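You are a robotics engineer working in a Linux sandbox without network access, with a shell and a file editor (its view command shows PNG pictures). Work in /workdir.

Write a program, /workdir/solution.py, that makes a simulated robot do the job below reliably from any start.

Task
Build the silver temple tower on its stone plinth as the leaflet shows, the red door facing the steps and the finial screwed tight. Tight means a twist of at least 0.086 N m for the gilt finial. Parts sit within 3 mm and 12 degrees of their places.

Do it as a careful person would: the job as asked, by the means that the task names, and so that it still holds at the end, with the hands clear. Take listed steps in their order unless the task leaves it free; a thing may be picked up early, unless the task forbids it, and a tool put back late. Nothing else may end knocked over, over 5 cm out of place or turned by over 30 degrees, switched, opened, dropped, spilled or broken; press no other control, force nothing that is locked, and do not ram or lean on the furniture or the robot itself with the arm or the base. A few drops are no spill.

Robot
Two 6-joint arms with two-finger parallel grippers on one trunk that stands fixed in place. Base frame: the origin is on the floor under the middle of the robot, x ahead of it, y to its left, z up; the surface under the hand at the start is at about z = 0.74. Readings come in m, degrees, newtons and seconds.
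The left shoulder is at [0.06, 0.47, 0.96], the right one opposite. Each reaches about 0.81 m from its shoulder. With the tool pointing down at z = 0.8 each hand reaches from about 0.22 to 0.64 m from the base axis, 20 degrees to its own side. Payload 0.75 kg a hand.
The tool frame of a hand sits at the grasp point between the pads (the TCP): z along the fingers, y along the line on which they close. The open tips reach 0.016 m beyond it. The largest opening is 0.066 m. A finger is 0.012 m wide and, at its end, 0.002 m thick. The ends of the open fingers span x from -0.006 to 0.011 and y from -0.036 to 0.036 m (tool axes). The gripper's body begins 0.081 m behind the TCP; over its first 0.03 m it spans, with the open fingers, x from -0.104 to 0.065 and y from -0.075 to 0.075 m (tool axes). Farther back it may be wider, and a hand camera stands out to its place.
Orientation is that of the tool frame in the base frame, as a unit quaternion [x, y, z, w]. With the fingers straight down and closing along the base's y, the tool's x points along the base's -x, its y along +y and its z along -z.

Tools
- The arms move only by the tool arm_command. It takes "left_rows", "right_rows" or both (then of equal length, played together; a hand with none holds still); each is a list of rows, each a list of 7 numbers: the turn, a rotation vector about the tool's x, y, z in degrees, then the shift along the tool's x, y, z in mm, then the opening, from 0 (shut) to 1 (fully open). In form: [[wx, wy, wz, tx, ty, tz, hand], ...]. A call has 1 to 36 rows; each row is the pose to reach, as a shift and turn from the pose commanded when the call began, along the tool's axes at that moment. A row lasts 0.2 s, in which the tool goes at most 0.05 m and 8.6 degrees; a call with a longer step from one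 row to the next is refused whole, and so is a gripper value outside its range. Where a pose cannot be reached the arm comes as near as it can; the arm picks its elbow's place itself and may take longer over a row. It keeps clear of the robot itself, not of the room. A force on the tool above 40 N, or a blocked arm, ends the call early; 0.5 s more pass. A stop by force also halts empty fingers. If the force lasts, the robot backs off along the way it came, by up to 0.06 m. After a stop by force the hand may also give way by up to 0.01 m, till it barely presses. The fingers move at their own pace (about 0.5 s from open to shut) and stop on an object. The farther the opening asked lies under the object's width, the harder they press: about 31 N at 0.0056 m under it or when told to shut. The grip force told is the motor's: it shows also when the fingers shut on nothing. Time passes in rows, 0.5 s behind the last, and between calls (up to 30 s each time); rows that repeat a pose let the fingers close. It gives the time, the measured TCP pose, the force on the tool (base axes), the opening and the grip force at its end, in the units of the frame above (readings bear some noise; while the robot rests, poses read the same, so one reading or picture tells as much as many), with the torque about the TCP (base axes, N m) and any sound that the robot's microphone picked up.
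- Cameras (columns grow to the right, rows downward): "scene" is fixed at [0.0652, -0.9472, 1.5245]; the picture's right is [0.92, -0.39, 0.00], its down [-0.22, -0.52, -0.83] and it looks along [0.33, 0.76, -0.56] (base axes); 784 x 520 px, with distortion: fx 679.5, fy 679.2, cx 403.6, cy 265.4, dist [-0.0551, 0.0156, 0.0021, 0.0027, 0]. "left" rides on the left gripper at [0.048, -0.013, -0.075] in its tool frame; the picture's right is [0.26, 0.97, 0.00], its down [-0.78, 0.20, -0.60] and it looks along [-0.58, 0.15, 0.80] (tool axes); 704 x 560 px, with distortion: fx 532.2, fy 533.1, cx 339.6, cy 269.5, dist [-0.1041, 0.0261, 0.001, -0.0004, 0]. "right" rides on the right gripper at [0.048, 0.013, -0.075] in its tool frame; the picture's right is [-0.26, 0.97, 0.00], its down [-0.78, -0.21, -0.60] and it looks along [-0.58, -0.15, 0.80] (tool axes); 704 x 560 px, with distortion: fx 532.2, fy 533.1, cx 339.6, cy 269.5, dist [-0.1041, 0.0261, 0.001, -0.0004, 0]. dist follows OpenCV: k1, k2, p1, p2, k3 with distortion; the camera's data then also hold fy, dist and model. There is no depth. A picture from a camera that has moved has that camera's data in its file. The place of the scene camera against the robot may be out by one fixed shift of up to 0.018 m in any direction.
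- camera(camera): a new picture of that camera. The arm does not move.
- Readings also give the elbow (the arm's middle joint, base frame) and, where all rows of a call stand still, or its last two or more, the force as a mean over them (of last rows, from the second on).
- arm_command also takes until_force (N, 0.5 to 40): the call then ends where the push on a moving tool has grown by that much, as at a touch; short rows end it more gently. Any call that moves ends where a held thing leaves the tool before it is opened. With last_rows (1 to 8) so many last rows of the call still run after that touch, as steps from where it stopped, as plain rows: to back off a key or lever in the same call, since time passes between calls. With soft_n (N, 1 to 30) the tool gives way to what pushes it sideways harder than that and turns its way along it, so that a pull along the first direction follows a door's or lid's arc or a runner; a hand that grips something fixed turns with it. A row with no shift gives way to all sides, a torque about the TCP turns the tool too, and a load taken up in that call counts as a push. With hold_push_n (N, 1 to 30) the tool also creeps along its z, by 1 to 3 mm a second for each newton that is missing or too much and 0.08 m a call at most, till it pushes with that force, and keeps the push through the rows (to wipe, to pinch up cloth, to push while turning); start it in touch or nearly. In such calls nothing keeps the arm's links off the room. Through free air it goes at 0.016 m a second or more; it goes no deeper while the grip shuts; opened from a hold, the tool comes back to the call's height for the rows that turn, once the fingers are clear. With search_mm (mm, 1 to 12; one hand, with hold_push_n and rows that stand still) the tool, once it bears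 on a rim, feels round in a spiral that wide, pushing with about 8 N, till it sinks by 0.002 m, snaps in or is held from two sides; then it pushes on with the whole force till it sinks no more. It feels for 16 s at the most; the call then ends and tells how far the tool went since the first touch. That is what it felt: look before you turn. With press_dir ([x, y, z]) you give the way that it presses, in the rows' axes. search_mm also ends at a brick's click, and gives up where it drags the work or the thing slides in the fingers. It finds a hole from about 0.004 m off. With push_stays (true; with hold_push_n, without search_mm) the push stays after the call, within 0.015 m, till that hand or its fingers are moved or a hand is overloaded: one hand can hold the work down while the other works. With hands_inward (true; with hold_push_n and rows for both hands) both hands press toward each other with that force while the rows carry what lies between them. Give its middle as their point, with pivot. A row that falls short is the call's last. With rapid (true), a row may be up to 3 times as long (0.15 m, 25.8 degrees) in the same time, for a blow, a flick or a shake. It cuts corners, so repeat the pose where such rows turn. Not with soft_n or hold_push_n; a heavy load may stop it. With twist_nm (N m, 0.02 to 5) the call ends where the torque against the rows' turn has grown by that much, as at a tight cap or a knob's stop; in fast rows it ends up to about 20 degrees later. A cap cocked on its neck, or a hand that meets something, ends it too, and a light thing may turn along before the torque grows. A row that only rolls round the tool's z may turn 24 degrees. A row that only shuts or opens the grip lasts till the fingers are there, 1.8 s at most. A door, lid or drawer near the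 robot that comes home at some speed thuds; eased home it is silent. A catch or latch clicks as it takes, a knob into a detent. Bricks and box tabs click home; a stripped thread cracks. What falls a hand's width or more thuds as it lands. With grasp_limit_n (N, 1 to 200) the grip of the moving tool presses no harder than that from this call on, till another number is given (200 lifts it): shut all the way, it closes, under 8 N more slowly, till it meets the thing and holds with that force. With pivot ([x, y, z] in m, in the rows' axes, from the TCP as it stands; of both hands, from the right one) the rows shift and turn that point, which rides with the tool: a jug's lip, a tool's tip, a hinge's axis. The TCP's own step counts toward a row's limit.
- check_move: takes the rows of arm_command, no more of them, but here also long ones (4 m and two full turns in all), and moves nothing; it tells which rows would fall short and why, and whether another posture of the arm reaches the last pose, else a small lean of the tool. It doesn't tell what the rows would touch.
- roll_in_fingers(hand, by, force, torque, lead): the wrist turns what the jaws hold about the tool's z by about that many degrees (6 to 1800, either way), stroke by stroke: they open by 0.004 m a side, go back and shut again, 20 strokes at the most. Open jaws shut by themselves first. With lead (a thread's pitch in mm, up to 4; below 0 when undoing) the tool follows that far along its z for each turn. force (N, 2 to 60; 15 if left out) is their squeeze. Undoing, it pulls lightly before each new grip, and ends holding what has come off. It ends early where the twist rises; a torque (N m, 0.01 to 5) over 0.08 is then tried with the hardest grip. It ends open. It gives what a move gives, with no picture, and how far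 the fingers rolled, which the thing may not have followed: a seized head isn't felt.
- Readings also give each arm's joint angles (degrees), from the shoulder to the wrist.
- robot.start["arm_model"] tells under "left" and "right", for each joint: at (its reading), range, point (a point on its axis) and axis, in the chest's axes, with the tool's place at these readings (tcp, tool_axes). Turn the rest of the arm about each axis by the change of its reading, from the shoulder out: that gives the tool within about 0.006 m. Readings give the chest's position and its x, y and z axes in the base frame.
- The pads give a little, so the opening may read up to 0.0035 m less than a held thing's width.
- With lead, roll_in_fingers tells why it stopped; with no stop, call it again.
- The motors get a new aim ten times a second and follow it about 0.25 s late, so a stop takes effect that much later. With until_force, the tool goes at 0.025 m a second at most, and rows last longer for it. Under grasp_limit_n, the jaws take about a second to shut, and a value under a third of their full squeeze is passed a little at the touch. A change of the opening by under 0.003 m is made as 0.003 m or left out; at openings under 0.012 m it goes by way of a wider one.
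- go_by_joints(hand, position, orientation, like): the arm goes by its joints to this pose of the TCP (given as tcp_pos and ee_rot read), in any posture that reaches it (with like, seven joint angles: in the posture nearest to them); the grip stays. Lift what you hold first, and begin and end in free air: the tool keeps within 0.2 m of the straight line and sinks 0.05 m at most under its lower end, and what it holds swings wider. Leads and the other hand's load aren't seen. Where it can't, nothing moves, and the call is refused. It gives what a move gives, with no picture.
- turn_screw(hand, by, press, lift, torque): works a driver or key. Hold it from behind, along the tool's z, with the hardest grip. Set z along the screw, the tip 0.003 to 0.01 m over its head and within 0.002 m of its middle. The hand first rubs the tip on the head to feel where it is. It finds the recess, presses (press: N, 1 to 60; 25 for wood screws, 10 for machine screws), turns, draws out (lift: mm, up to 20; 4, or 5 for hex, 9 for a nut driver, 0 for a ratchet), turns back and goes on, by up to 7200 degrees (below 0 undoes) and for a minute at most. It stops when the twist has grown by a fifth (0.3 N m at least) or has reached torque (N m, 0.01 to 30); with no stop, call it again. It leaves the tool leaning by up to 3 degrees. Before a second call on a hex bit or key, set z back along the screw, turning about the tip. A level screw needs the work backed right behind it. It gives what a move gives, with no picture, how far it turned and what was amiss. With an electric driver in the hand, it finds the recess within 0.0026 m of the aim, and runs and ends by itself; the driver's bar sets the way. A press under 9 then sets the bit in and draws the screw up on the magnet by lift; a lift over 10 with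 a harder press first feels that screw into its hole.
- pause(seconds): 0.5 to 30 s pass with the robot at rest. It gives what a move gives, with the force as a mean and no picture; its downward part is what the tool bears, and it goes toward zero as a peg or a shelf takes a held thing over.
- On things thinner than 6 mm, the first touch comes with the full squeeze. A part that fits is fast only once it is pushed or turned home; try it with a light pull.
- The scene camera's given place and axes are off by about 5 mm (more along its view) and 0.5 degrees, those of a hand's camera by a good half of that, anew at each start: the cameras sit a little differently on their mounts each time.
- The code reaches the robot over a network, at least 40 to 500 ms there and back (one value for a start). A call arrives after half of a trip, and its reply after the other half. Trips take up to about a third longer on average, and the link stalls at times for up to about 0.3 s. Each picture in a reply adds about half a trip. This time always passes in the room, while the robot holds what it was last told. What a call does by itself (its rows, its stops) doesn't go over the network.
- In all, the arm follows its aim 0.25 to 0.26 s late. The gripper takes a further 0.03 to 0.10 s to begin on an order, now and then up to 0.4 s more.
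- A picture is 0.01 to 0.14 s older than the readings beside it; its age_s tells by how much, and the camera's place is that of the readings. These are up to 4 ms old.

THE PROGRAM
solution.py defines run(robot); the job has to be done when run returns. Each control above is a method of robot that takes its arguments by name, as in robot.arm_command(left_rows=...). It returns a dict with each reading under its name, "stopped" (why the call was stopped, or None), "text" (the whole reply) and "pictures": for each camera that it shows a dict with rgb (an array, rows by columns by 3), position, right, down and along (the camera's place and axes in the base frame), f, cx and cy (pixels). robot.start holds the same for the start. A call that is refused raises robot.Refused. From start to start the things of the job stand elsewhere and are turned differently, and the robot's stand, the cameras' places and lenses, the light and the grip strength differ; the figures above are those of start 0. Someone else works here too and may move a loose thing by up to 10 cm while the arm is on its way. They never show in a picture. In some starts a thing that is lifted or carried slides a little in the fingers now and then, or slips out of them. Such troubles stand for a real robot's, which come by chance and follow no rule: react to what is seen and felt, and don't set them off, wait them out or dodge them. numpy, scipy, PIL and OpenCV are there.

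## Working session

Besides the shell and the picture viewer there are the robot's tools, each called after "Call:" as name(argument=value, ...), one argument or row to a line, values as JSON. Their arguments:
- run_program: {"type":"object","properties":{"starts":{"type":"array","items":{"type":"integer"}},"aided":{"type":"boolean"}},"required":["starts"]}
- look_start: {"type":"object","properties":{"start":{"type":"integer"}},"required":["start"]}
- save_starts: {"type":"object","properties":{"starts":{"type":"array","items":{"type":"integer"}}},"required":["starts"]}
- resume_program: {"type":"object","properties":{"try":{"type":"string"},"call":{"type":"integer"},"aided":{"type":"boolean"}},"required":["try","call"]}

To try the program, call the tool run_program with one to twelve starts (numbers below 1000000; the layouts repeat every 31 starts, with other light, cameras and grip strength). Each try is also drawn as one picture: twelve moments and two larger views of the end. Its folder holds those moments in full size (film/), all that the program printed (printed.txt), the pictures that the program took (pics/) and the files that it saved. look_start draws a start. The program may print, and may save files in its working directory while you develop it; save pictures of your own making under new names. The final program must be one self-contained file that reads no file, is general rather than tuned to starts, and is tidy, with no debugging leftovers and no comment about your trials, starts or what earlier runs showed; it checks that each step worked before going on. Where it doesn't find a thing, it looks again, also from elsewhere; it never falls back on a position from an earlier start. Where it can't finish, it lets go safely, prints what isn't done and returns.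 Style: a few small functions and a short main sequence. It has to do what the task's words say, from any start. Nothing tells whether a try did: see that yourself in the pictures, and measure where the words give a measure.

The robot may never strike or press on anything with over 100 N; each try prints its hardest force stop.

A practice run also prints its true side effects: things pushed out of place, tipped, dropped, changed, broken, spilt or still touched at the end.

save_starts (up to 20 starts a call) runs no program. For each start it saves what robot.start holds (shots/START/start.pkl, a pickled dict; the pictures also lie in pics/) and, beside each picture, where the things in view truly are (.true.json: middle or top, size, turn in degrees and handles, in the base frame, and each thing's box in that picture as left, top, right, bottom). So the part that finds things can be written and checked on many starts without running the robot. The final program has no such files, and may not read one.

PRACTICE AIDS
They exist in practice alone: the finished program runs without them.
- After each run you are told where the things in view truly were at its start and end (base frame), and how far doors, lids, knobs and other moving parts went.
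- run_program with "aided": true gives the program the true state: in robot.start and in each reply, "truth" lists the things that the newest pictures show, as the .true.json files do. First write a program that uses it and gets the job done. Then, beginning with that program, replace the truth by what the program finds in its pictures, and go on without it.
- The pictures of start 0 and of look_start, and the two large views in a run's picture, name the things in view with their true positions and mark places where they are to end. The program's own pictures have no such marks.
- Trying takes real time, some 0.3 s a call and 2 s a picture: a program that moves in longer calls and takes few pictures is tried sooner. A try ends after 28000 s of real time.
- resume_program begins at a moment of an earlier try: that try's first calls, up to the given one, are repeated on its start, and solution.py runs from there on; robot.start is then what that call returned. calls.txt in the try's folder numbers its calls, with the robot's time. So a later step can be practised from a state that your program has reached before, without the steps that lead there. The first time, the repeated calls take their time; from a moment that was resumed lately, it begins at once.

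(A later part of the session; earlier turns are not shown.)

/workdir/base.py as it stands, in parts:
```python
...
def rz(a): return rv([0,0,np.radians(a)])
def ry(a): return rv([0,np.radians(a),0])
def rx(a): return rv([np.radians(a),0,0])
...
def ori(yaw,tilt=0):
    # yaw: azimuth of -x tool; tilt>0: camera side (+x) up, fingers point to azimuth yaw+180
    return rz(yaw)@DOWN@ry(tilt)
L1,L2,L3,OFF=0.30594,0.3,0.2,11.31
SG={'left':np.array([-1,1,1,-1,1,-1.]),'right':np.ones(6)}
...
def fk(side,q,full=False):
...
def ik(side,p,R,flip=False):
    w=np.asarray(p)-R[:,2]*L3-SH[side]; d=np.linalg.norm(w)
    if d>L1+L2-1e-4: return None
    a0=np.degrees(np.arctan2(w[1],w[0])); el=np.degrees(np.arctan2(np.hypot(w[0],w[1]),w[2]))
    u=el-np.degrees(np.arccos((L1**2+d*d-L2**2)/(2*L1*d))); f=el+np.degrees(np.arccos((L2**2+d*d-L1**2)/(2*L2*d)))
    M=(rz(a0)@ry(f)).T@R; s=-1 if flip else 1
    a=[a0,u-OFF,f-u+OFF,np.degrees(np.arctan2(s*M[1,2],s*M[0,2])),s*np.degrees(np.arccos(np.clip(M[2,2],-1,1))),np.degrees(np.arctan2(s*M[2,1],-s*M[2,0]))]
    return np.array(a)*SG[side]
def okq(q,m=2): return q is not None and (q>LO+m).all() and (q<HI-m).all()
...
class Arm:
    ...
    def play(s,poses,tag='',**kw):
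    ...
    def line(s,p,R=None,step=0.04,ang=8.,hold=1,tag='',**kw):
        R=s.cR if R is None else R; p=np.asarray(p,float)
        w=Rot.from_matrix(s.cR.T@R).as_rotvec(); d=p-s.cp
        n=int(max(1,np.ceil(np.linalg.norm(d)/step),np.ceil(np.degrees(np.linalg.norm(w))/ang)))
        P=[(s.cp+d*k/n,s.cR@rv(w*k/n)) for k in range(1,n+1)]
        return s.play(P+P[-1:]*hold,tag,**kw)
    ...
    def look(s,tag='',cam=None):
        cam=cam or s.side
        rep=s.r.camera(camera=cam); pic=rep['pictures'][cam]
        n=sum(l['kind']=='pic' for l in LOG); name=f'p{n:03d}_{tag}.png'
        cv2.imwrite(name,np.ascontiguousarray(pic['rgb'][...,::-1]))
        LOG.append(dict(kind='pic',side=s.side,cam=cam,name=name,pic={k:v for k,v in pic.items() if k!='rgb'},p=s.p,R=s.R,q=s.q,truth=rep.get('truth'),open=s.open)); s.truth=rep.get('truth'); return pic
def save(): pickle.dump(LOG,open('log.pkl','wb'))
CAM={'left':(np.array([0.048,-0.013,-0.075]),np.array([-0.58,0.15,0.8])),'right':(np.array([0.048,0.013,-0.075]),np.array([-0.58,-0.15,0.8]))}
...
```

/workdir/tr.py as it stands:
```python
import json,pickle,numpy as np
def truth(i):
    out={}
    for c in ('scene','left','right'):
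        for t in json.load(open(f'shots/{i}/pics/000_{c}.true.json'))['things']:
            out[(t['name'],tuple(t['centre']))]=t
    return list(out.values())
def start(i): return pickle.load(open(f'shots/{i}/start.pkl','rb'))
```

```bash
cd /workdir; head -20 runs/005_start0/printed.txt; ls runs/005_start0; cat > mont.py <<'E'
import sys,cv2,numpy as np
def mont(files,out,cols=3,scale=1.0,label=True):
    ims=[]
    for f in files:
        a=cv2.imread(f) if isinstance(f,str) else f
        a=cv2.resize(a,None,fx=scale,fy=scale,interpolation=cv2.INTER_AREA if scale<1 else cv2.INTER_CUBIC)
        if label and isinstance(f,str): cv2.putText(a,f.split('/')[-1][:-4],(4,a.shape[0]-6),0,0.5,(0,255,0),1)
        ims.append(a)
    h=max(i.shape[0] for i in ims); w=max(i.shape[1] for i in ims)
    rows=-(-len(ims)//cols); M=np.zeros((rows*h,cols*w,3),np.uint8)
    for k,a in enumerate(ims): M[k//cols*h:k//cols*h+a.shape[0],k%cols*w:k%cols*w+a.shape[1]]=a
    cv2.imwrite(out,M)
if __name__=='__main__': mont(sys.argv[3:],'v/a.png',int(sys.argv[1]),float(sys.argv[2]))
E
python3 mont.py 5 0.55 runs/005_start0/p0*.png
```

```text
left  t 2.1 p [0.2497 0.3281 1.0506] err [-0.3 -1.9  0.6] q [ 36.8 -22.4 114.3   0.   89.1  36.7] f [ 9.1 -8.7  6.3]
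right  t 3.8 p [ 0.2705 -0.1983  0.996 ] err [ 0.5  1.7 -4. ] q [ 52.2  -0.5 103.    0.   79.2  52.1] f [ 9.4 12.2  2.5]
silver shrine room [ 0.2493 -0.1654  0.8217] [ 58.1338  16.5808 117.5044   0.      45.9148  58.1338]
right  t 5.8 p [ 0.2508 -0.1626  0.8288] err [1.5 2.8 7.1] q [ 58.2  15.7 117.2   0.   46.1  58. ] f [1.  0.7 6.4]
silver shrine room [ 0.2419 -0.1683  0.7868] [ 72.1187  19.6965 128.2122 -47.2681  33.1998 112.5748]
right  t 7.8 p [ 0.2449 -0.1633  0.795 ] err [3.  5.  8.2] q [ 71.3  18.6 127.2 -44.4  33.4 109.3] f [1.  1.9 4.9]
silver shrine room [ 0.269  -0.2408  0.7974] [  36.9029    9.2893  143.8862   65.1719   18.5514 -104.2855]
right  t 10.7 p [ 0.2591 -0.2116  0.7903] err [-9.9 29.2 -7.1] q [ 53.1  10.9 143.8 -53.9   1.5  57.9] f [ 7.6  7.4 -6. ]
silver shrine room [ 0.3384 -0.2062  0.8133] [  39.0039   23.9066  107.8332   10.6131   53.9205 -127.6818]
right  t 11.9 p [ 0.2594 -0.2119  0.7904] err [-79.   -5.7 -22.9] q [ 53.   10.8 143.8 -51.5   1.4  54.7] f [ 5.2  8.4 -4.9]
narrowest silver roof [ 0.3478 -0.3178  0.7745] [  13.2354   19.7158  132.9102   51.1979   31.863  -122.0189]
right  t 13.1 p [ 0.2592 -0.2119  0.7905] err [-88.6 105.9  16. ] q [ 53.   10.8 143.8 -49.7   1.3  53.8] f [ 8.1  8.3 -5.8]
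narrowest silver roof [ 0.3442 -0.2688  0.7963] [ 29.7134  28.0499 106.9999  10.9757  62.9237  23.159 ]
right  t 16.9 p [ 0.2871 -0.1708  0.8191] err [-57.1  98.   22.8] q [ 41.9  21.4 113.6  27.3  50.9  63.6] f [-9.4 -6.4  2.7]
gilt spacer [ 0.2507 -0.0988  0.775 ] [ 71.7693  29.0836 110.9794 -31.9349  37.8895  96.8761]
right  t 19.2 p [0.3304 0.0184 0.7974] err [ 79.7 117.2  22.4] q [ 67.3  58.1  47.6 -17.9  80.8 112.1] f [ -9.3 -24.    2.8]
silver crown block [ 0.2553 -0.0645  0.7821] [ 71.4239  28.1027 112.8551 -40.729   25.375   76.53  ]
right  t 21.3 p [0.3528 0.0401 0.7926] err [ 97.5 104.6  10.5] q [ 68.   57.7  50.8 -25.3  69.6  89.2] f [ 6.7 21.2 -0.9]
right  t 23.3 p [ 0.2918 -0.0359  0.889 ] err [ 36.5 128.6   6.9] q [ 71.3  30.1  83.  -25.8  66.7  92.3] f [ 7.1 18.  -4.2]
wide silver roof [ 0.4794 -0.2718  0.7799] [ 21.3416  27.905  116.5082  53.4171  11.4906 -69.161 ]
calls.txt
film
film.png
log.pkl
p000_silver_shrine_room.png
p001_silver_shrine_room.png
p002_silver_shrine_room.png
p003_silver_shrine_room.png
p004_narrowest_silver_roof.png
p005_narrowest_silver_roof.png
p006_gilt_spacer.png
p007_silver_crown_block.png
p008_wide_silver_roof.png
p009_gilt_finial.png
p010_gilt_finial.png
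p011_stone_plinth.png
p012_stone_plinth.png
p013_widest_silver_roof.png
p014_widest_silver_roof.png
p015_silver_terrace.png
p016_stone_plinth.png
p017_leaflet.png
p018_shut.png
pics
printed.txt
solution.py
```

View /workdir/v/a.png

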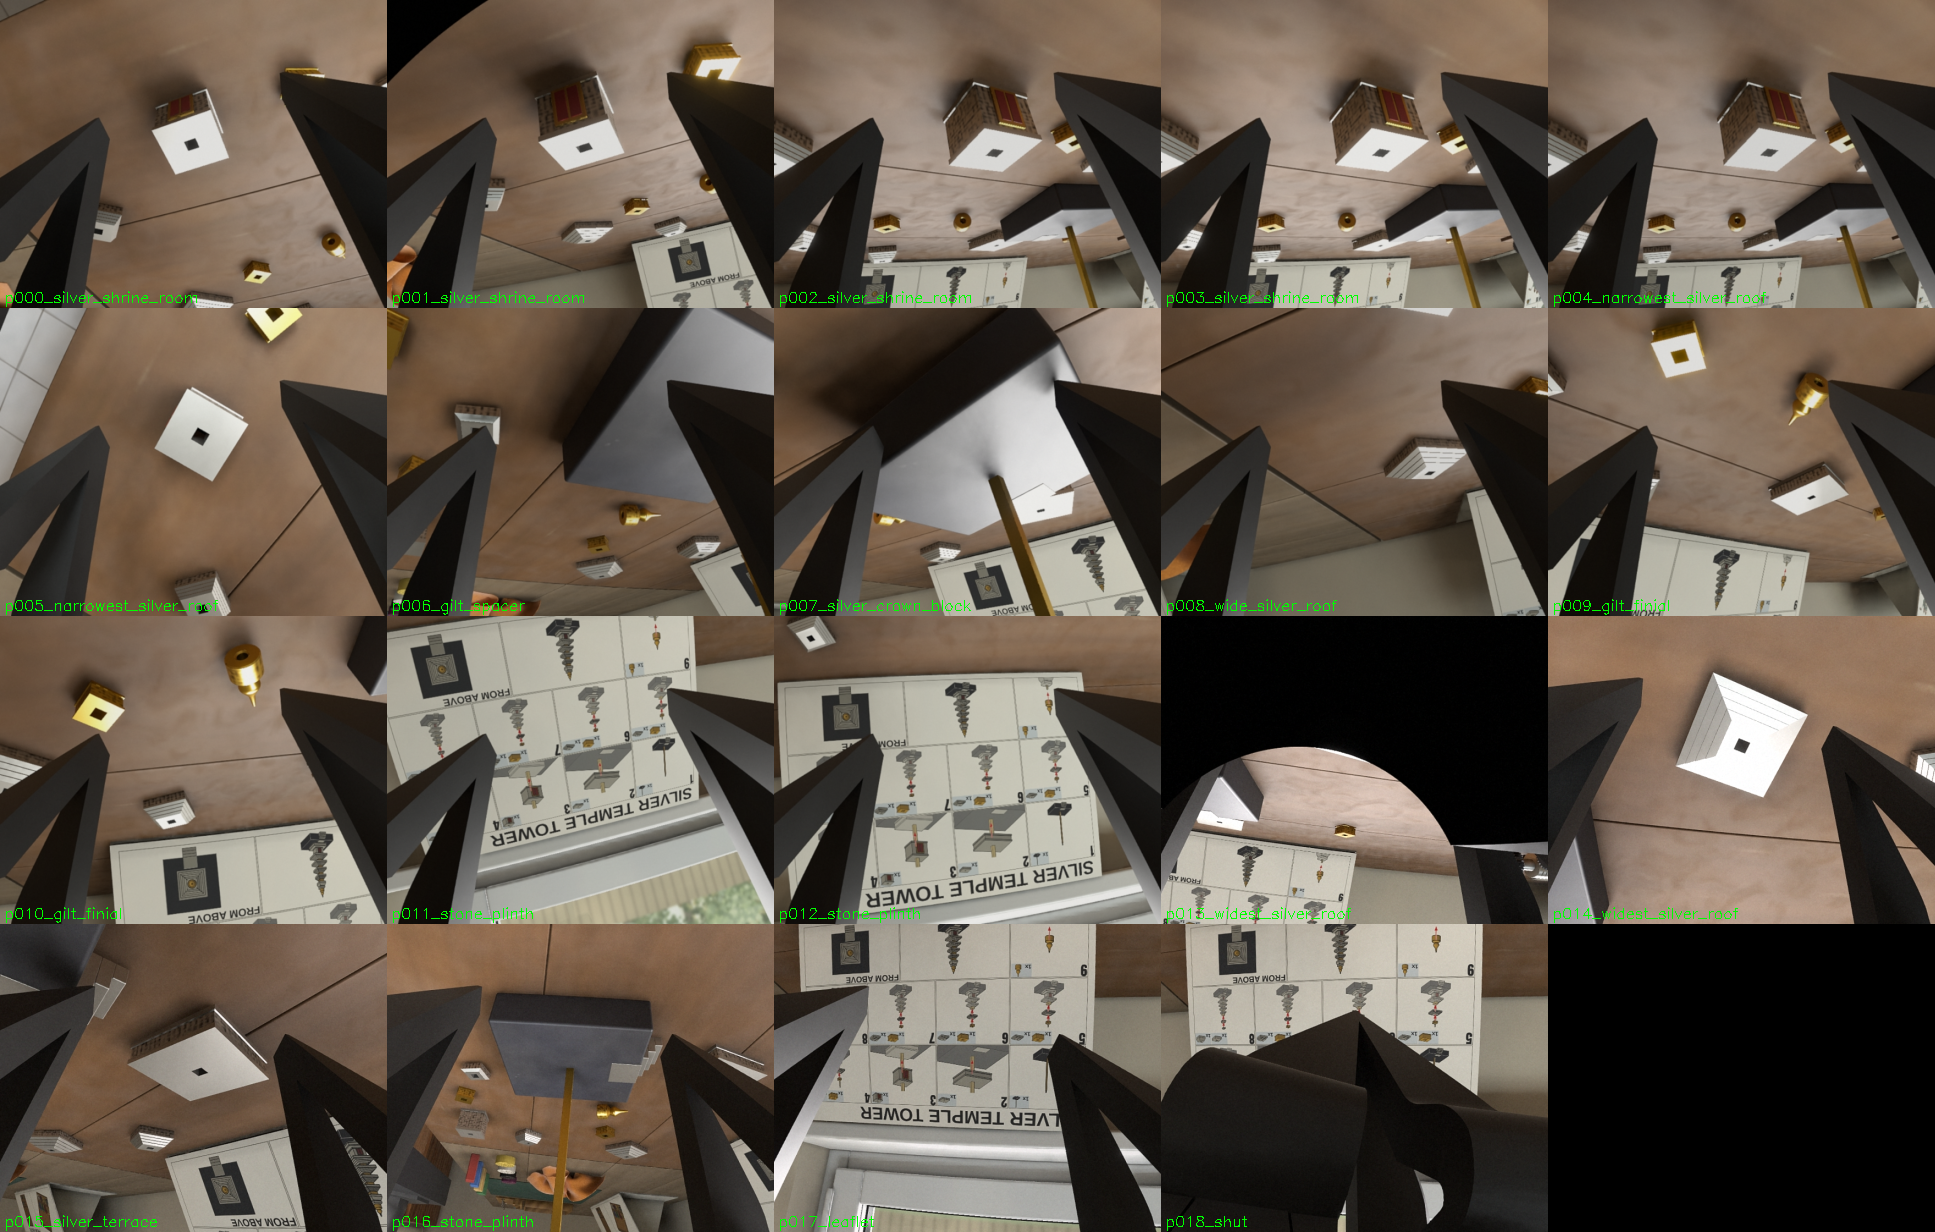

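```bash
cd /workdir; python3 -c "
import cv2,pickle,numpy as np
from mont import mont
d='runs/005_start0/'
L=[l for l in pickle.load(open(d+'log.pkl','rb')) if l['kind']=='pic']
for i in (1,13): print(L[i]['pic']['position'],L[i]['pic']['along'])
def crop(i,x,y,w=200): 
    a=cv2.imread(d+L[i]['name']); return cv2.resize(a[max(0,y-w//2):y+w//2,max(0,x-w//2):x+w//2],(600,600),interpolation=cv2.INTER_CUBIC)[::-1,::-1].copy()
mont([crop(2,400,230,220),crop(10,440,110,160),crop(9,470,160,160),crop(8,480,270,200),crop(15,370,240,280),crop(10,180,165,140),crop(7,420,440,280),crop(16,440,260,200),crop(6,165,200,120)],'v/a.png',3)
"
```

```text
[ 0.1693 -0.1515  0.8439] [ 0.8561 -0.1488 -0.495 ]
[0.1612 0.1379 0.8409] [ 0.8635  0.1567 -0.4793]
```

View /workdir/v/a.png

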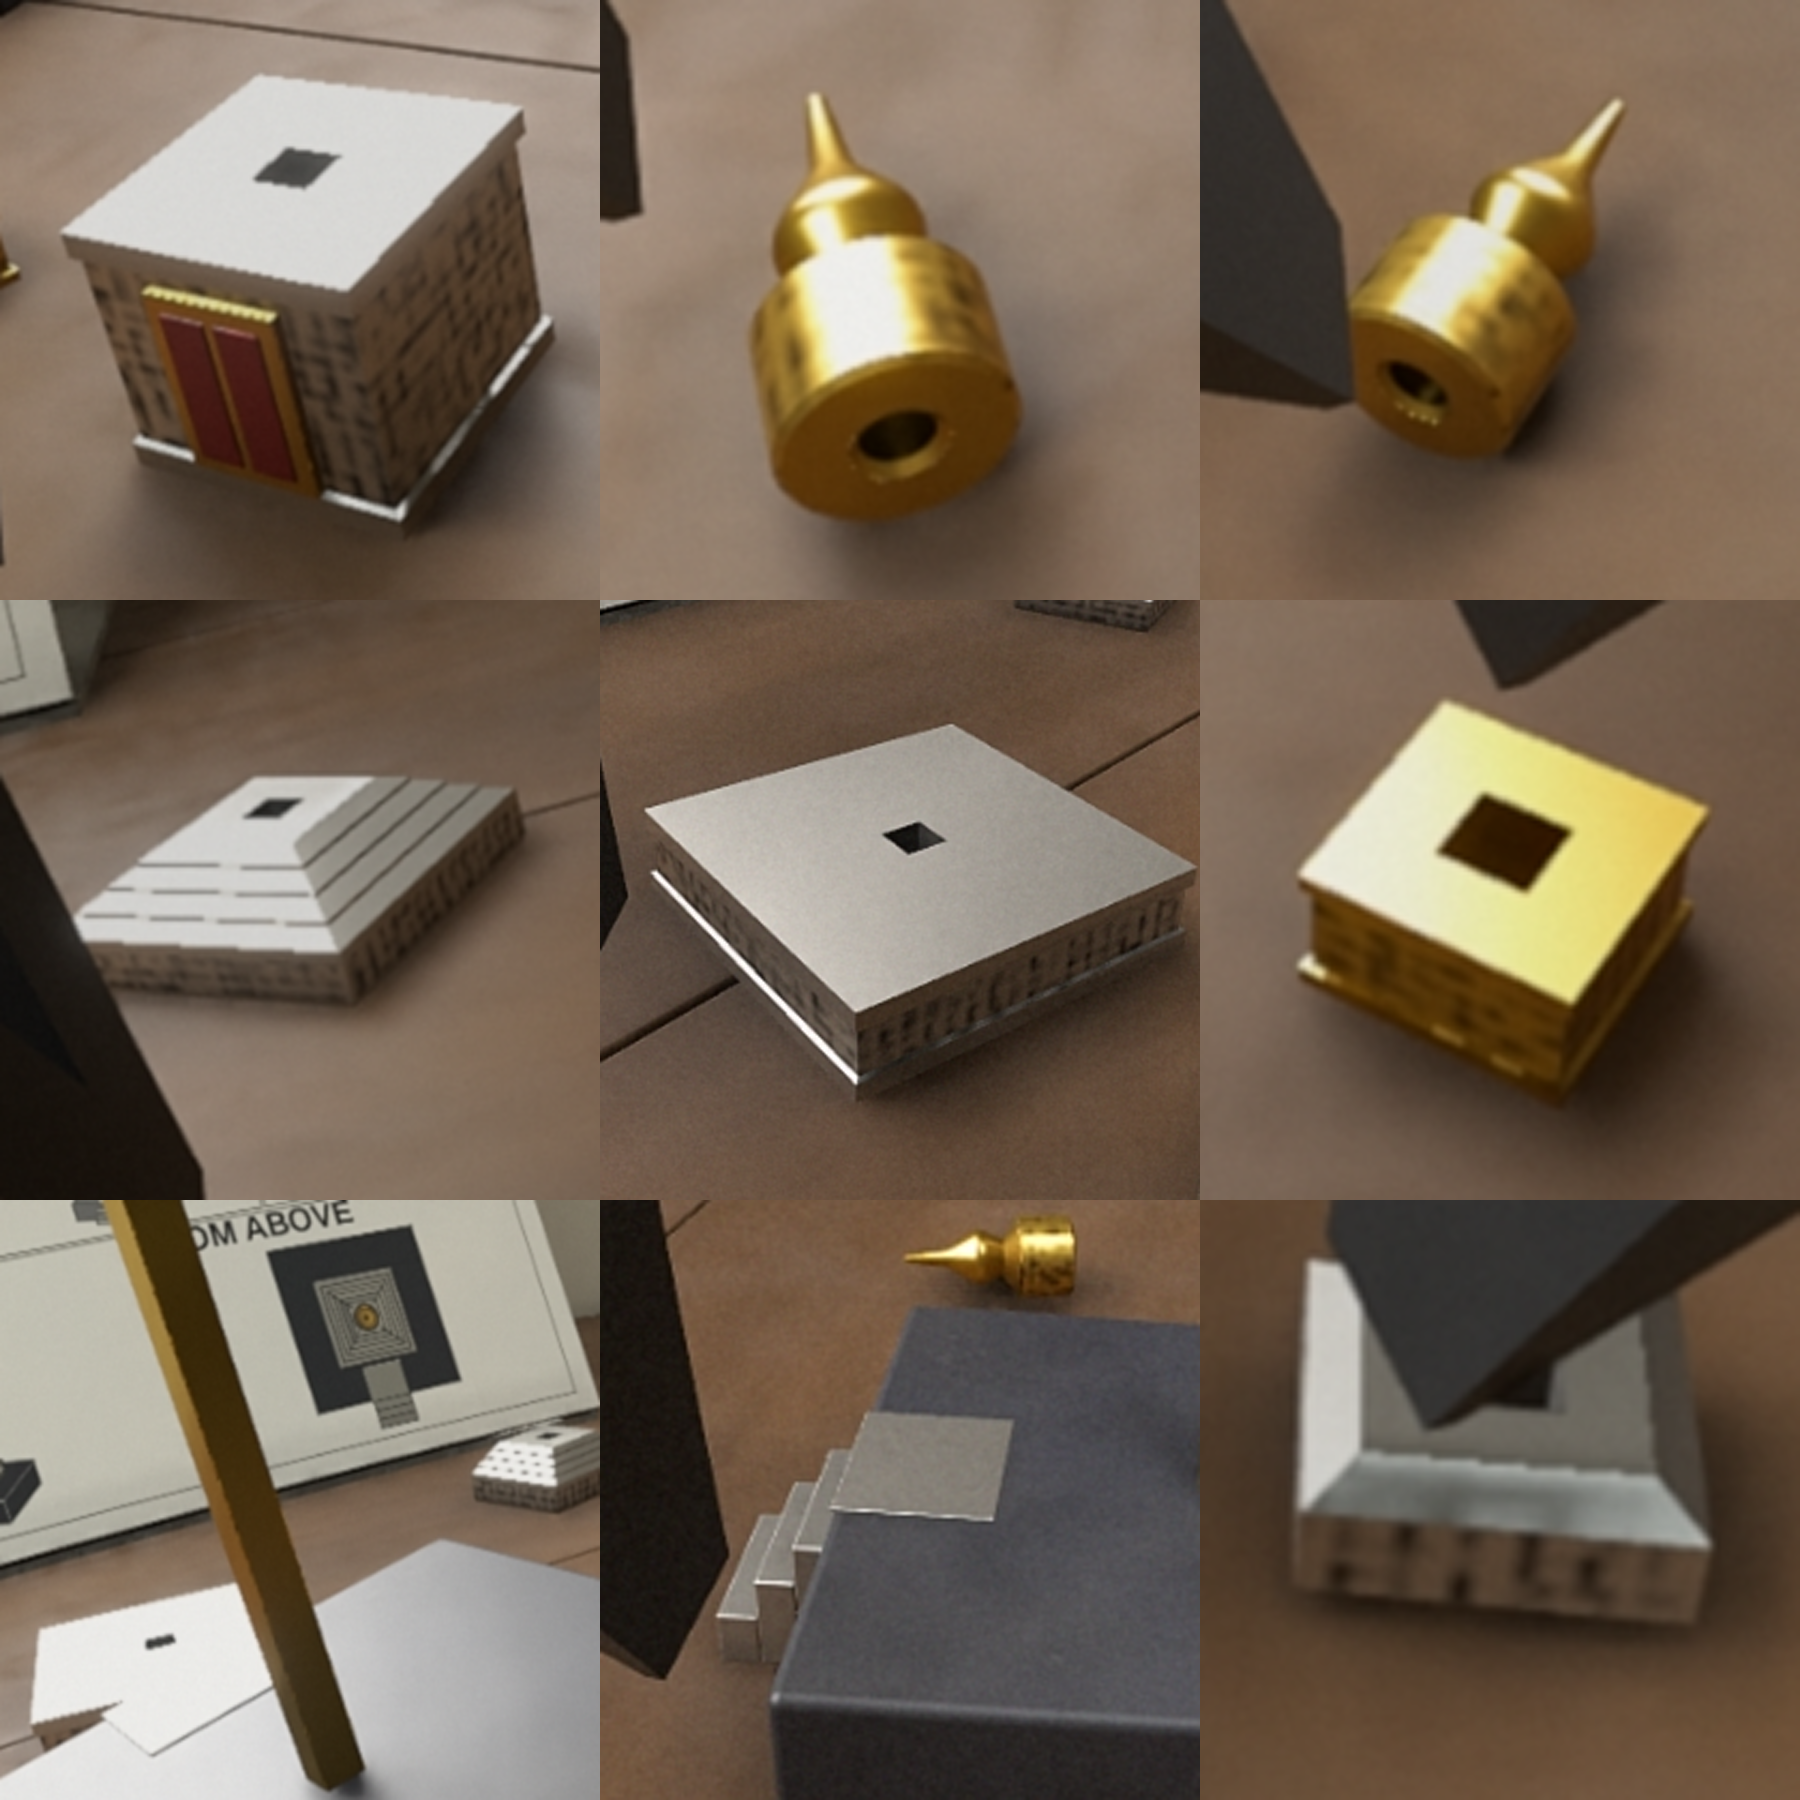

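```bash
cd /workdir
cat > cam.py <<'E'
import numpy as np,cv2
def Kd(p): return np.array([[p['f'],0,p['cx']],[0,p['fy'],p['cy']],[0,0,1]]),np.array(p['dist'],float)
def axes(p): return np.array([p['right'],p['down'],p['along']])
def proj(p,X):
    X=np.asarray(X,float); c=(X-p['position'])@axes(p).T; x,y=c[...,0]/c[...,2],c[...,1]/c[...,2]
    k1,k2,p1,p2,k3=p['dist']; r=x*x+y*y; g=1+r*(k1+r*(k2+r*k3))
    return np.stack([p['f']*(x*g+2*p1*x*y+p2*(r+2*x*x))+p['cx'],p['fy']*(y*g+p1*(r+2*y*y)+2*p2*x*y)+p['cy']],-1)
def rays(p,uv):
    n=cv2.undistortPoints(np.asarray(uv,float).reshape(-1,1,2),*Kd(p))[:,0]
    return np.c_[n,np.ones(len(n))]@axes(p)
def back(p,uv,z):
    r=rays(p,uv); return p['position']+r*((z-p['position'][2])/r[:,2])[:,None]
def topview(p,z,x0=0.0,x1=1.0,y0=-0.7,y1=0.7,res=0.002):
    X,Y=np.meshgrid(np.arange(x1,x0,-res),np.arange(y1,y0,-res),indexing='ij')
    uv=proj(p,np.stack([X,Y,X*0+z],-1)).astype(np.float32)
    return cv2.remap(p['rgb'],uv[...,0],uv[...,1],cv2.INTER_LINEAR)
E
python3 -c "
from tr import *; from cam import *; from mont import mont
ims=[]
for i,z in ((7,.833),(8,.833),(2,.833),(7,.74),(3,.74),(10,.74)):
    a=topview(start(i)['pictures']['scene'],z,x0=-0.1)[...,::-1].copy()
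    for x in np.arange(0,1.01,.1): cv2.line(a,(0,int((1-x)/.002)),(700,int((1-x)/.002)),(0,255,0),1); cv2.putText(a,'%.1f'%x,(0,int((1-x)/.002)),0,.4,(0,255,255))
    for y in np.arange(-.6,.61,.2): cv2.line(a,(int((.7-y)/.002),0),(int((.7-y)/.002),600),(0,255,0),1)
    ims.append(a)
mont(ims,'v/a.png',3,0.9)
"
```

```text
(no output)
```

View /workdir/v/a.png

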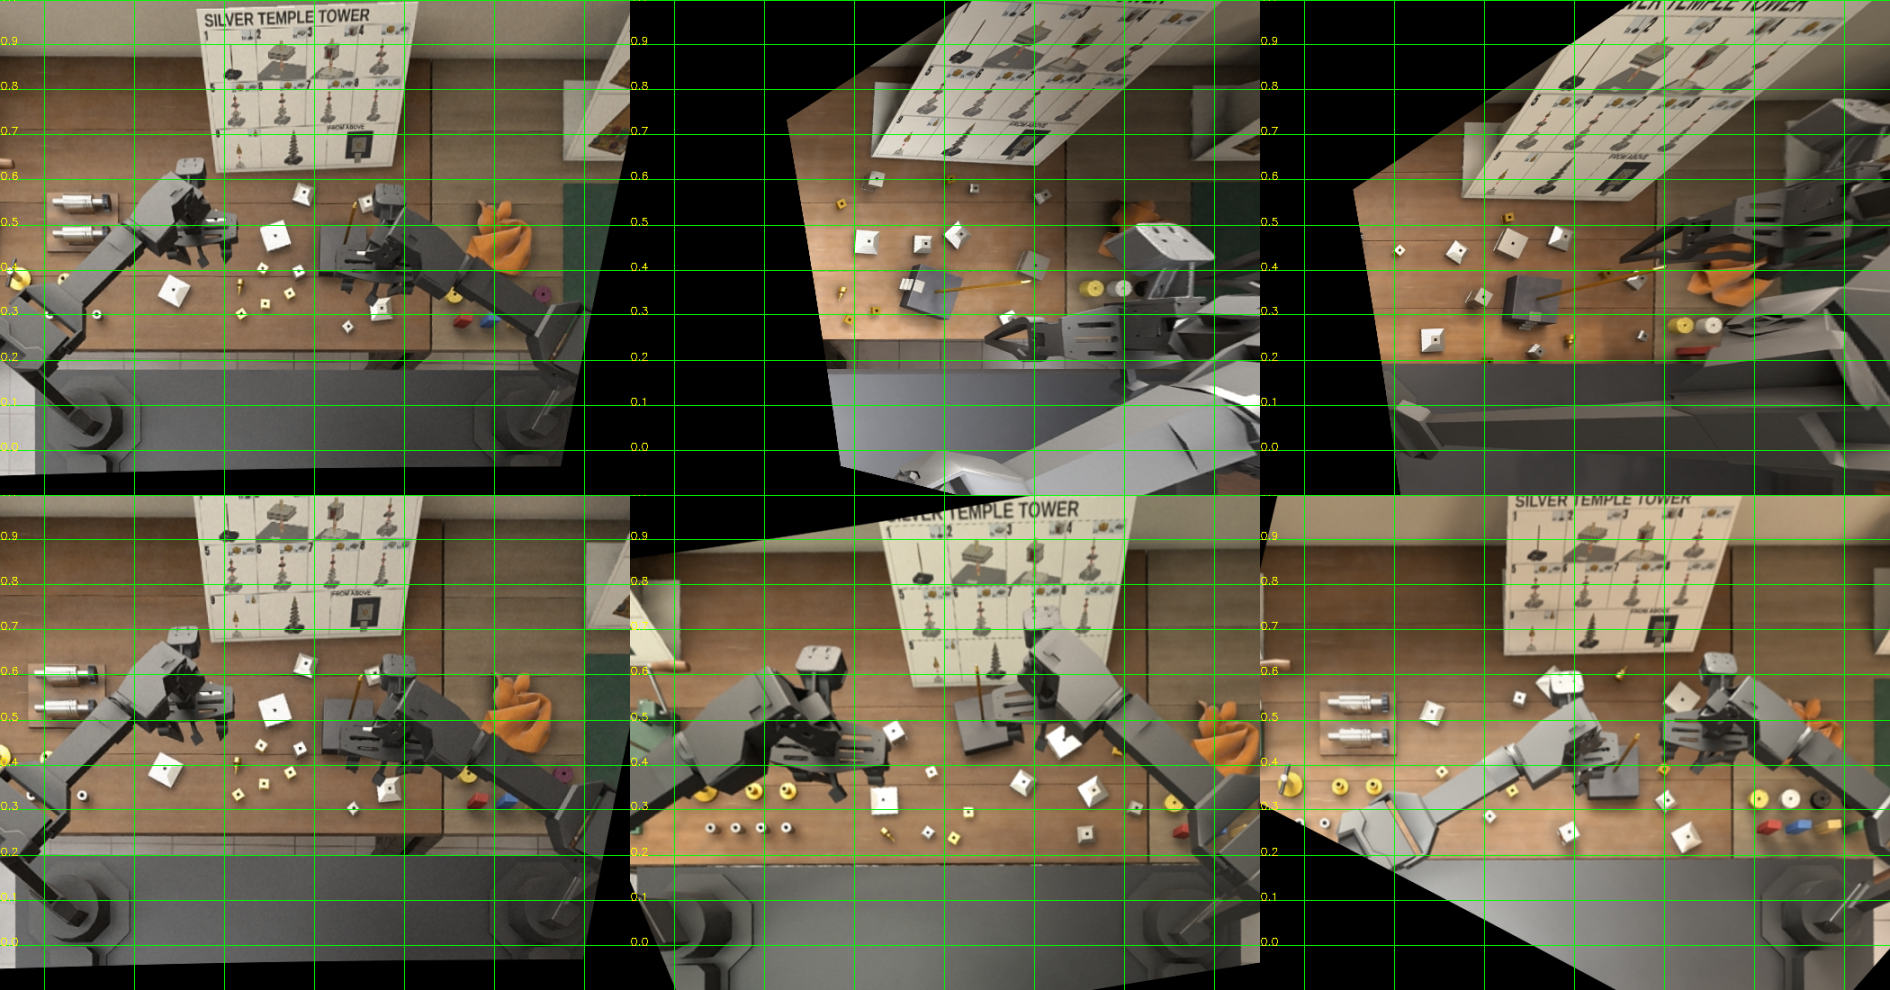

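```bash
cd /workdir; cat > col.py <<'E'
def boxpts(lo,hi,step=0.015):
    g=[np.linspace(a,b,max(2,int(np.ceil((b-a)/step))+1)) for a,b in zip(lo,hi)]
    P=np.stack(np.meshgrid(*g,indexing='ij'),-1).reshape(-1,3)
    return P[((P==lo)|(P==hi)).any(1)]
BODY=np.vstack([boxpts([-.03,-.075,-.115],[.035,.075,-.081]),boxpts([-.094,-.022,-.13],[-.03,.022,-.1]),[[-.104,-.02,-.127],[-.104,.02,-.127]],boxpts([.045,-.022,-.092],[.066,.022,-.072]),boxpts([-.035,-.035,-.235],[.035,.035,-.115],.02)])
FING=np.array([[x*(0.006+(0.016-z)*0.31)+0.002,y*(0.035+(0.016-z)*0.2),z] for x in(-1,0,1) for y in(-1,1) for z in np.linspace(0.016,-0.07,7)])
def armpts(side,q):
    p,R=fk(side,q); w=p-R[:,2]*L3; a=np.asarray(q)*SG[side]; B=rz(a[0]); F=B@ry(a[1]+a[2]); e=w-F[:,2]*L2
    fa=np.array([w-F[:,2]*d+F[:,1]*s+F[:,0]*0.035 for d in np.arange(0,0.3,0.02) for s in(-.04,-.015,.015,.04)])
    return np.vstack([p+BODY@R.T,p+FING@R.T,fa])
GX,GY=np.meshgrid(np.arange(0,1.1,0.005),np.arange(-1,1,0.005),indexing='ij')
def hmap(truth,margin=0.02):
    H=np.full(GX.shape,0.74); H[GX<0.185]=0.835
    lx=max(t['centre'][0] for t in truth if 'leaflet' not in t['name'])+0.03
    H=np.maximum(H,0.74+np.clip((GX-lx)*1.4,0,1))
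    H[(abs(GY)>0.36)&(GX>0.185)]=np.maximum(H[(abs(GY)>0.36)&(GX>0.185)],0.82)
    for t in truth:
        d=np.hypot(GX-t['centre'][0],GY-t['centre'][1])
        if t['name']=='stone plinth': H[d<0.085]=0.77; H[d<0.02]=0.965
        elif 'leaflet' not in t['name']: m=d<max(t['size'][:2])*0.7; H[m]=np.maximum(H[m],t['foot_top_z'][1])
    k=int(margin/0.005)*2+1
    return cv2.dilate(H,cv2.getStructuringElement(cv2.MORPH_ELLIPSE,(k,k)))
def clear(H,side,q):
    P=armpts(side,q); i=np.clip((P[:,0]/0.005).round().astype(int),0,H.shape[0]-1); j=np.clip(((P[:,1]+1)/0.005).round().astype(int),0,H.shape[1]-1)
    return (P[:,2]-H[i,j]).min()
def pathok(H,side,qs,m=0.02):
    return all(clear(H,side,a+(b-a)*t)>m for a,b in zip(qs,qs[1:]) for t in np.linspace(0,1,int(np.abs(b-a).max()/3)+2))
def plan(H,side,q0,q1,m=0.02):
    for up in (0,10,20,30,45):
        u=np.array([0,-up,0,0,0,0]); qs=[q0,q1] if up==0 else [q0,q0+u,q1+u,q1]
        if pathok(H,side,qs,m): return qs
def goq(A,qs,tag=''):
    P=[]
    for a,b in zip(qs,qs[1:]):
        n=1
        while True:
            S=[fk(A.side,a+(b-a)*k/n) for k in range(n+1)]
            if all(np.linalg.norm(u[0]-v[0])<0.045 and Rot.from_matrix(u[1].T@v[1]).magnitude()<np.radians(8.3) for u,v in zip(S,S[1:])): break
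            n+=1
        P+=S[1:]
    P+=P[-1:]
    for i in range(0,len(P),20):
        rep=A.play(P[i:i+20],tag)
    if np.linalg.norm(A.p-A.cp)>0.02: print('OFF',rep['text'])
    return rep
def aim(side,target,dist,R):
    c,a=CAM[side]; return np.asarray(target)-R@(c+a*dist)
E
cat > e2.py <<'E'
def run(robot):
    L=Arm(robot,'left'); R=Arm(robot,'right'); L.verbose=R.verbose=False
    truth=robot.start['truth']; H=hmap(truth); rng=np.random.default_rng(int(1000*L.p[0]))
    pl=np.array([t['centre'] for t in truth if t['name']=='stone plinth'][0])
    parts=[t for t in truth if 'silver' in t['name'] or 'gilt' in t['name']]
    def park(A):
        q=np.array([5,-35,110,0,80,0.]); q0=ik(A.side,A.cp,A.cR); qs=plan(H,A.side,q0,q,0.0); goq(A,qs or [q0,q],'park')
    def shoot(A,target,dist,tilt,tag,top=None):
        for k in range(400):
            yaw=rng.uniform(-180,180); Rm=ori(yaw,rng.uniform(*tilt))@rx(rng.uniform(-10,10)); p=aim(A.side,target(),rng.uniform(*dist),Rm); q=ik(A.side,p,Rm)
            if not okq(q,4) or q[4]<22 or q[2]<25 or clear(H,A.side,q)<0.025: continue
            if top is not None and (abs(q[5])>100)!=top: continue
            qs=plan(H,A.side,ik(A.side,A.cp,A.cR),q)
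            if qs is None: continue
            goq(A,qs,tag); A.look(tag); return
        print('no pose',tag)
    park(L); park(R)
    for A,s in((L,1),(R,-1)):
        for k in range(16): shoot(A,lambda:[rng.uniform(.33,.48),rng.uniform(-.05,.2)*s,.75],(.28,.42),(0,45),'wide')
        for k in range(4): shoot(A,lambda:[pl[0],pl[1],.955],(.125,.15),[(30,40),(30,40),(-10,10),(-45,-30)][k],'tip')
        for t in parts:
            if t['centre'][1]*s>=0: shoot(A,lambda:t['centre'],(.14,.17),(10,40),t['name'].replace(' ','_'))
        park(A)
    save()
E
cat base.py col.py e2.py > solution.py
```

```text
(no output)
```

Call:
run_program(
  starts=[1,5,14],
  aided=true,
)

```text
start 1: the program ran to its end; ended at 234 s after 124 calls; force stops 0; side effects: none; picture: runs/006_start1/film.png
truly, at the start (base frame, m): stone plinth middle [0.425, 0.028, 0.851], turned 125.0 degrees; silver terrace middle [0.483, -0.129, 0.747], turned 88.0 degrees; silver shrine room middle [0.574, 0.275, 0.755], turned 109.0 degrees; widest silver roof middle [0.408, 0.282, 0.748], turned -134.0 degrees; gilt spacer middle [0.263, 0.38, 0.745], turned -157.0 degrees; wide silver roof middle [0.34, -0.183, 0.748], turned -103.0 degrees; gilt spacer middle [0.588, 0.101, 0.745], turned -156.0 degrees; medium silver roof middle [0.48, 0.181, 0.748], turned 11.0 degrees; gilt spacer middle [0.306, 0.14, 0.745], turned 43.0 degrees; narrow silver roof middle [0.262, -0.16, 0.748], turned 177.0 degrees; gilt spacer middle [0.263, -0.013, 0.745], turned -26.0 degrees; narrowest silver roof middle [0.549, 0.177, 0.748], turned 97.0 degrees; silver crown block middle [0.314, 0.191, 0.745], turned 137.0 degrees; gilt finial middle [0.502, 0.272, 0.749], turned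 53.0 degrees; yellow calico mop middle [0.325, -0.305, 0.748], turned -90.0 degrees; red polish stick middle [0.259, -0.32, 0.767], turned -100.0 degrees
truly, at the end (base frame, m): stone plinth middle [0.425, 0.028, 0.851], turned 125.0 degrees; silver terrace middle [0.483, -0.129, 0.747], turned 88.0 degrees; silver shrine room middle [0.574, 0.275, 0.755], turned 109.0 degrees; widest silver roof middle [0.408, 0.282, 0.748], turned -134.0 degrees; gilt spacer middle [0.263, 0.38, 0.745], turned -157.0 degrees; wide silver roof middle [0.34, -0.183, 0.748], turned -103.0 degrees; gilt spacer middle [0.588, 0.101, 0.745], turned -156.0 degrees; medium silver roof middle [0.48, 0.181, 0.748], turned 11.0 degrees; gilt spacer middle [0.306, 0.14, 0.745], turned 43.0 degrees; narrow silver roof middle [0.262, -0.16, 0.748], turned 177.0 degrees; gilt spacer middle [0.263, -0.013, 0.745], turned -26.0 degrees; narrowest silver roof middle [0.549, 0.177, 0.748], turned 97.0 degrees; silver crown block middle [0.314, 0.191, 0.745], turned 137.0 degrees; gilt finial middle [0.502, 0.272, 0.749], turned 53.0 degrees; tan polish stick middle [0.259, -0.448, 0.767], turned -86.0 degrees; blue polish stick middle [0.259, -0.384, 0.767], turned -93.0 degrees
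no pose gilt_spacer

start 5: the program ran to its end; ended at 300 s after 135 calls; force stops 0; side effects: none; picture: runs/006_start5/film.png
truly, at the start (base frame, m): stone plinth middle [0.465, 0.051, 0.851], turned -176.0 degrees; silver terrace middle [0.609, -0.027, 0.747], turned 24.0 degrees; silver shrine room middle [0.617, 0.064, 0.755], turned -10.0 degrees; widest silver roof middle [0.622, 0.285, 0.748], turned 132.0 degrees; gilt spacer middle [0.467, -0.062, 0.745], turned 18.0 degrees; wide silver roof middle [0.537, -0.224, 0.748], turned 97.0 degrees; gilt spacer middle [0.357, 0.222, 0.745], turned -123.0 degrees; medium silver roof middle [0.295, -0.03, 0.748], turned -138.0 degrees; gilt spacer middle [0.552, -0.162, 0.745], turned 17.0 degrees; narrow silver roof middle [0.643, -0.192, 0.748], turned -128.0 degrees; gilt spacer middle [0.416, 0.257, 0.745], turned -155.0 degrees; narrowest silver roof middle [0.358, -0.152, 0.748], turned -163.0 degrees; silver crown block middle [0.444, -0.169, 0.745], turned -100.0 degrees; gilt finial middle [0.43, -0.257, 0.749], turned -53.0 degrees; knurled steel nut middle [0.322, 0.44, 0.753], turned -90.0 degrees; small brass gear middle [0.407, 0.445, 0.752], turned -90.0 degrees
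truly, at the end (base frame, m): stone plinth middle [0.465, 0.051, 0.851], turned -176.0 degrees; silver terrace middle [0.609, -0.027, 0.747], turned 24.0 degrees; silver shrine room middle [0.617, 0.064, 0.755], turned -10.0 degrees; widest silver roof middle [0.622, 0.285, 0.748], turned 132.0 degrees; gilt spacer middle [0.467, -0.062, 0.745], turned 18.0 degrees; wide silver roof middle [0.537, -0.224, 0.748], turned 97.0 degrees; gilt spacer middle [0.357, 0.222, 0.745], turned -123.0 degrees; medium silver roof middle [0.295, -0.03, 0.748], turned -138.0 degrees; gilt spacer middle [0.552, -0.162, 0.745], turned 17.0 degrees; narrow silver roof middle [0.643, -0.192, 0.748], turned -128.0 degrees; gilt spacer middle [0.416, 0.257, 0.745], turned -155.0 degrees; narrowest silver roof middle [0.358, -0.152, 0.748], turned -163.0 degrees; silver crown block middle [0.444, -0.169, 0.745], turned -100.0 degrees; gilt finial middle [0.43, -0.257, 0.749], turned -53.0 degrees; knurled steel nut middle [0.322, 0.44, 0.753], turned -90.0 degrees; knurled steel nut middle [0.322, 0.495, 0.753], turned -90.0 degrees
no pose tip

start 14: the program ran to its end; ended at 361 s after 139 calls; force stops 0; side effects: none; picture: runs/006_start14/film.png
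truly, at the start (base frame, m): stone plinth middle [0.418, 0.015, 0.851], turned 180.0 degrees; silver terrace middle [0.481, -0.224, 0.747], turned -128.0 degrees; silver shrine room middle [0.271, 0.169, 0.755], turned -53.0 degrees; widest silver roof middle [0.48, 0.277, 0.748], turned -139.0 degrees; gilt spacer middle [0.495, 0.409, 0.745], turned 11.0 degrees; wide silver roof middle [0.532, -0.064, 0.748], turned 3.0 degrees; gilt spacer middle [0.442, 0.144, 0.745], turned 75.0 degrees; medium silver roof middle [0.313, -0.047, 0.748], turned -46.0 degrees; gilt spacer middle [0.248, -0.132, 0.745], turned 163.0 degrees; narrow silver roof middle [0.341, -0.124, 0.748], turned -57.0 degrees; gilt spacer middle [0.593, 0.042, 0.745], turned -170.0 degrees; narrowest silver roof middle [0.247, 0.075, 0.748], turned -99.0 degrees; silver crown block middle [0.577, 0.1, 0.745], turned -168.0 degrees; gilt finial middle [0.386, 0.195, 0.749], turned 21.0 degrees; yellow calico mop middle [0.325, -0.305, 0.748], turned -90.0 degrees; red polish stick middle [0.259, -0.32, 0.767], turned -100.0 degrees
truly, at the end (base frame, m): stone plinth middle [0.418, 0.015, 0.851], turned 180.0 degrees; silver terrace middle [0.481, -0.224, 0.747], turned -128.0 degrees; silver shrine room middle [0.271, 0.169, 0.755], turned -53.0 degrees; widest silver roof middle [0.48, 0.277, 0.748], turned -139.0 degrees; gilt spacer middle [0.495, 0.409, 0.745], turned 11.0 degrees; wide silver roof middle [0.532, -0.064, 0.748], turned 3.0 degrees; gilt spacer middle [0.442, 0.144, 0.745], turned 75.0 degrees; medium silver roof middle [0.313, -0.047, 0.748], turned -46.0 degrees; gilt spacer middle [0.248, -0.132, 0.745], turned 163.0 degrees; narrow silver roof middle [0.341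, -0.124, 0.748], turned -57.0 degrees; gilt spacer middle [0.593, 0.042, 0.745], turned -170.0 degrees; narrowest silver roof middle [0.247, 0.075, 0.748], turned -99.0 degrees; silver crown block middle [0.577, 0.1, 0.745], turned -168.0 degrees; gilt finial middle [0.386, 0.195, 0.749], turned 21.0 degrees; tan polish stick middle [0.259, -0.448, 0.767], turned -86.0 degrees; blue polish stick middle [0.259, -0.384, 0.767], turned -93.0 degrees
no pose gilt_spacer
```

```bash
cd /workdir; python3 -c "
import cv2,glob,numpy as np
from mont import mont
fs=sorted(glob.glob('runs/006_*/p*tip.png'))[:10]+sorted(glob.glob('runs/006_*/p*crown*.png'))[:2]
mont(fs,'v/a.png',4,0.65)
"
```

```text
(no output)
```

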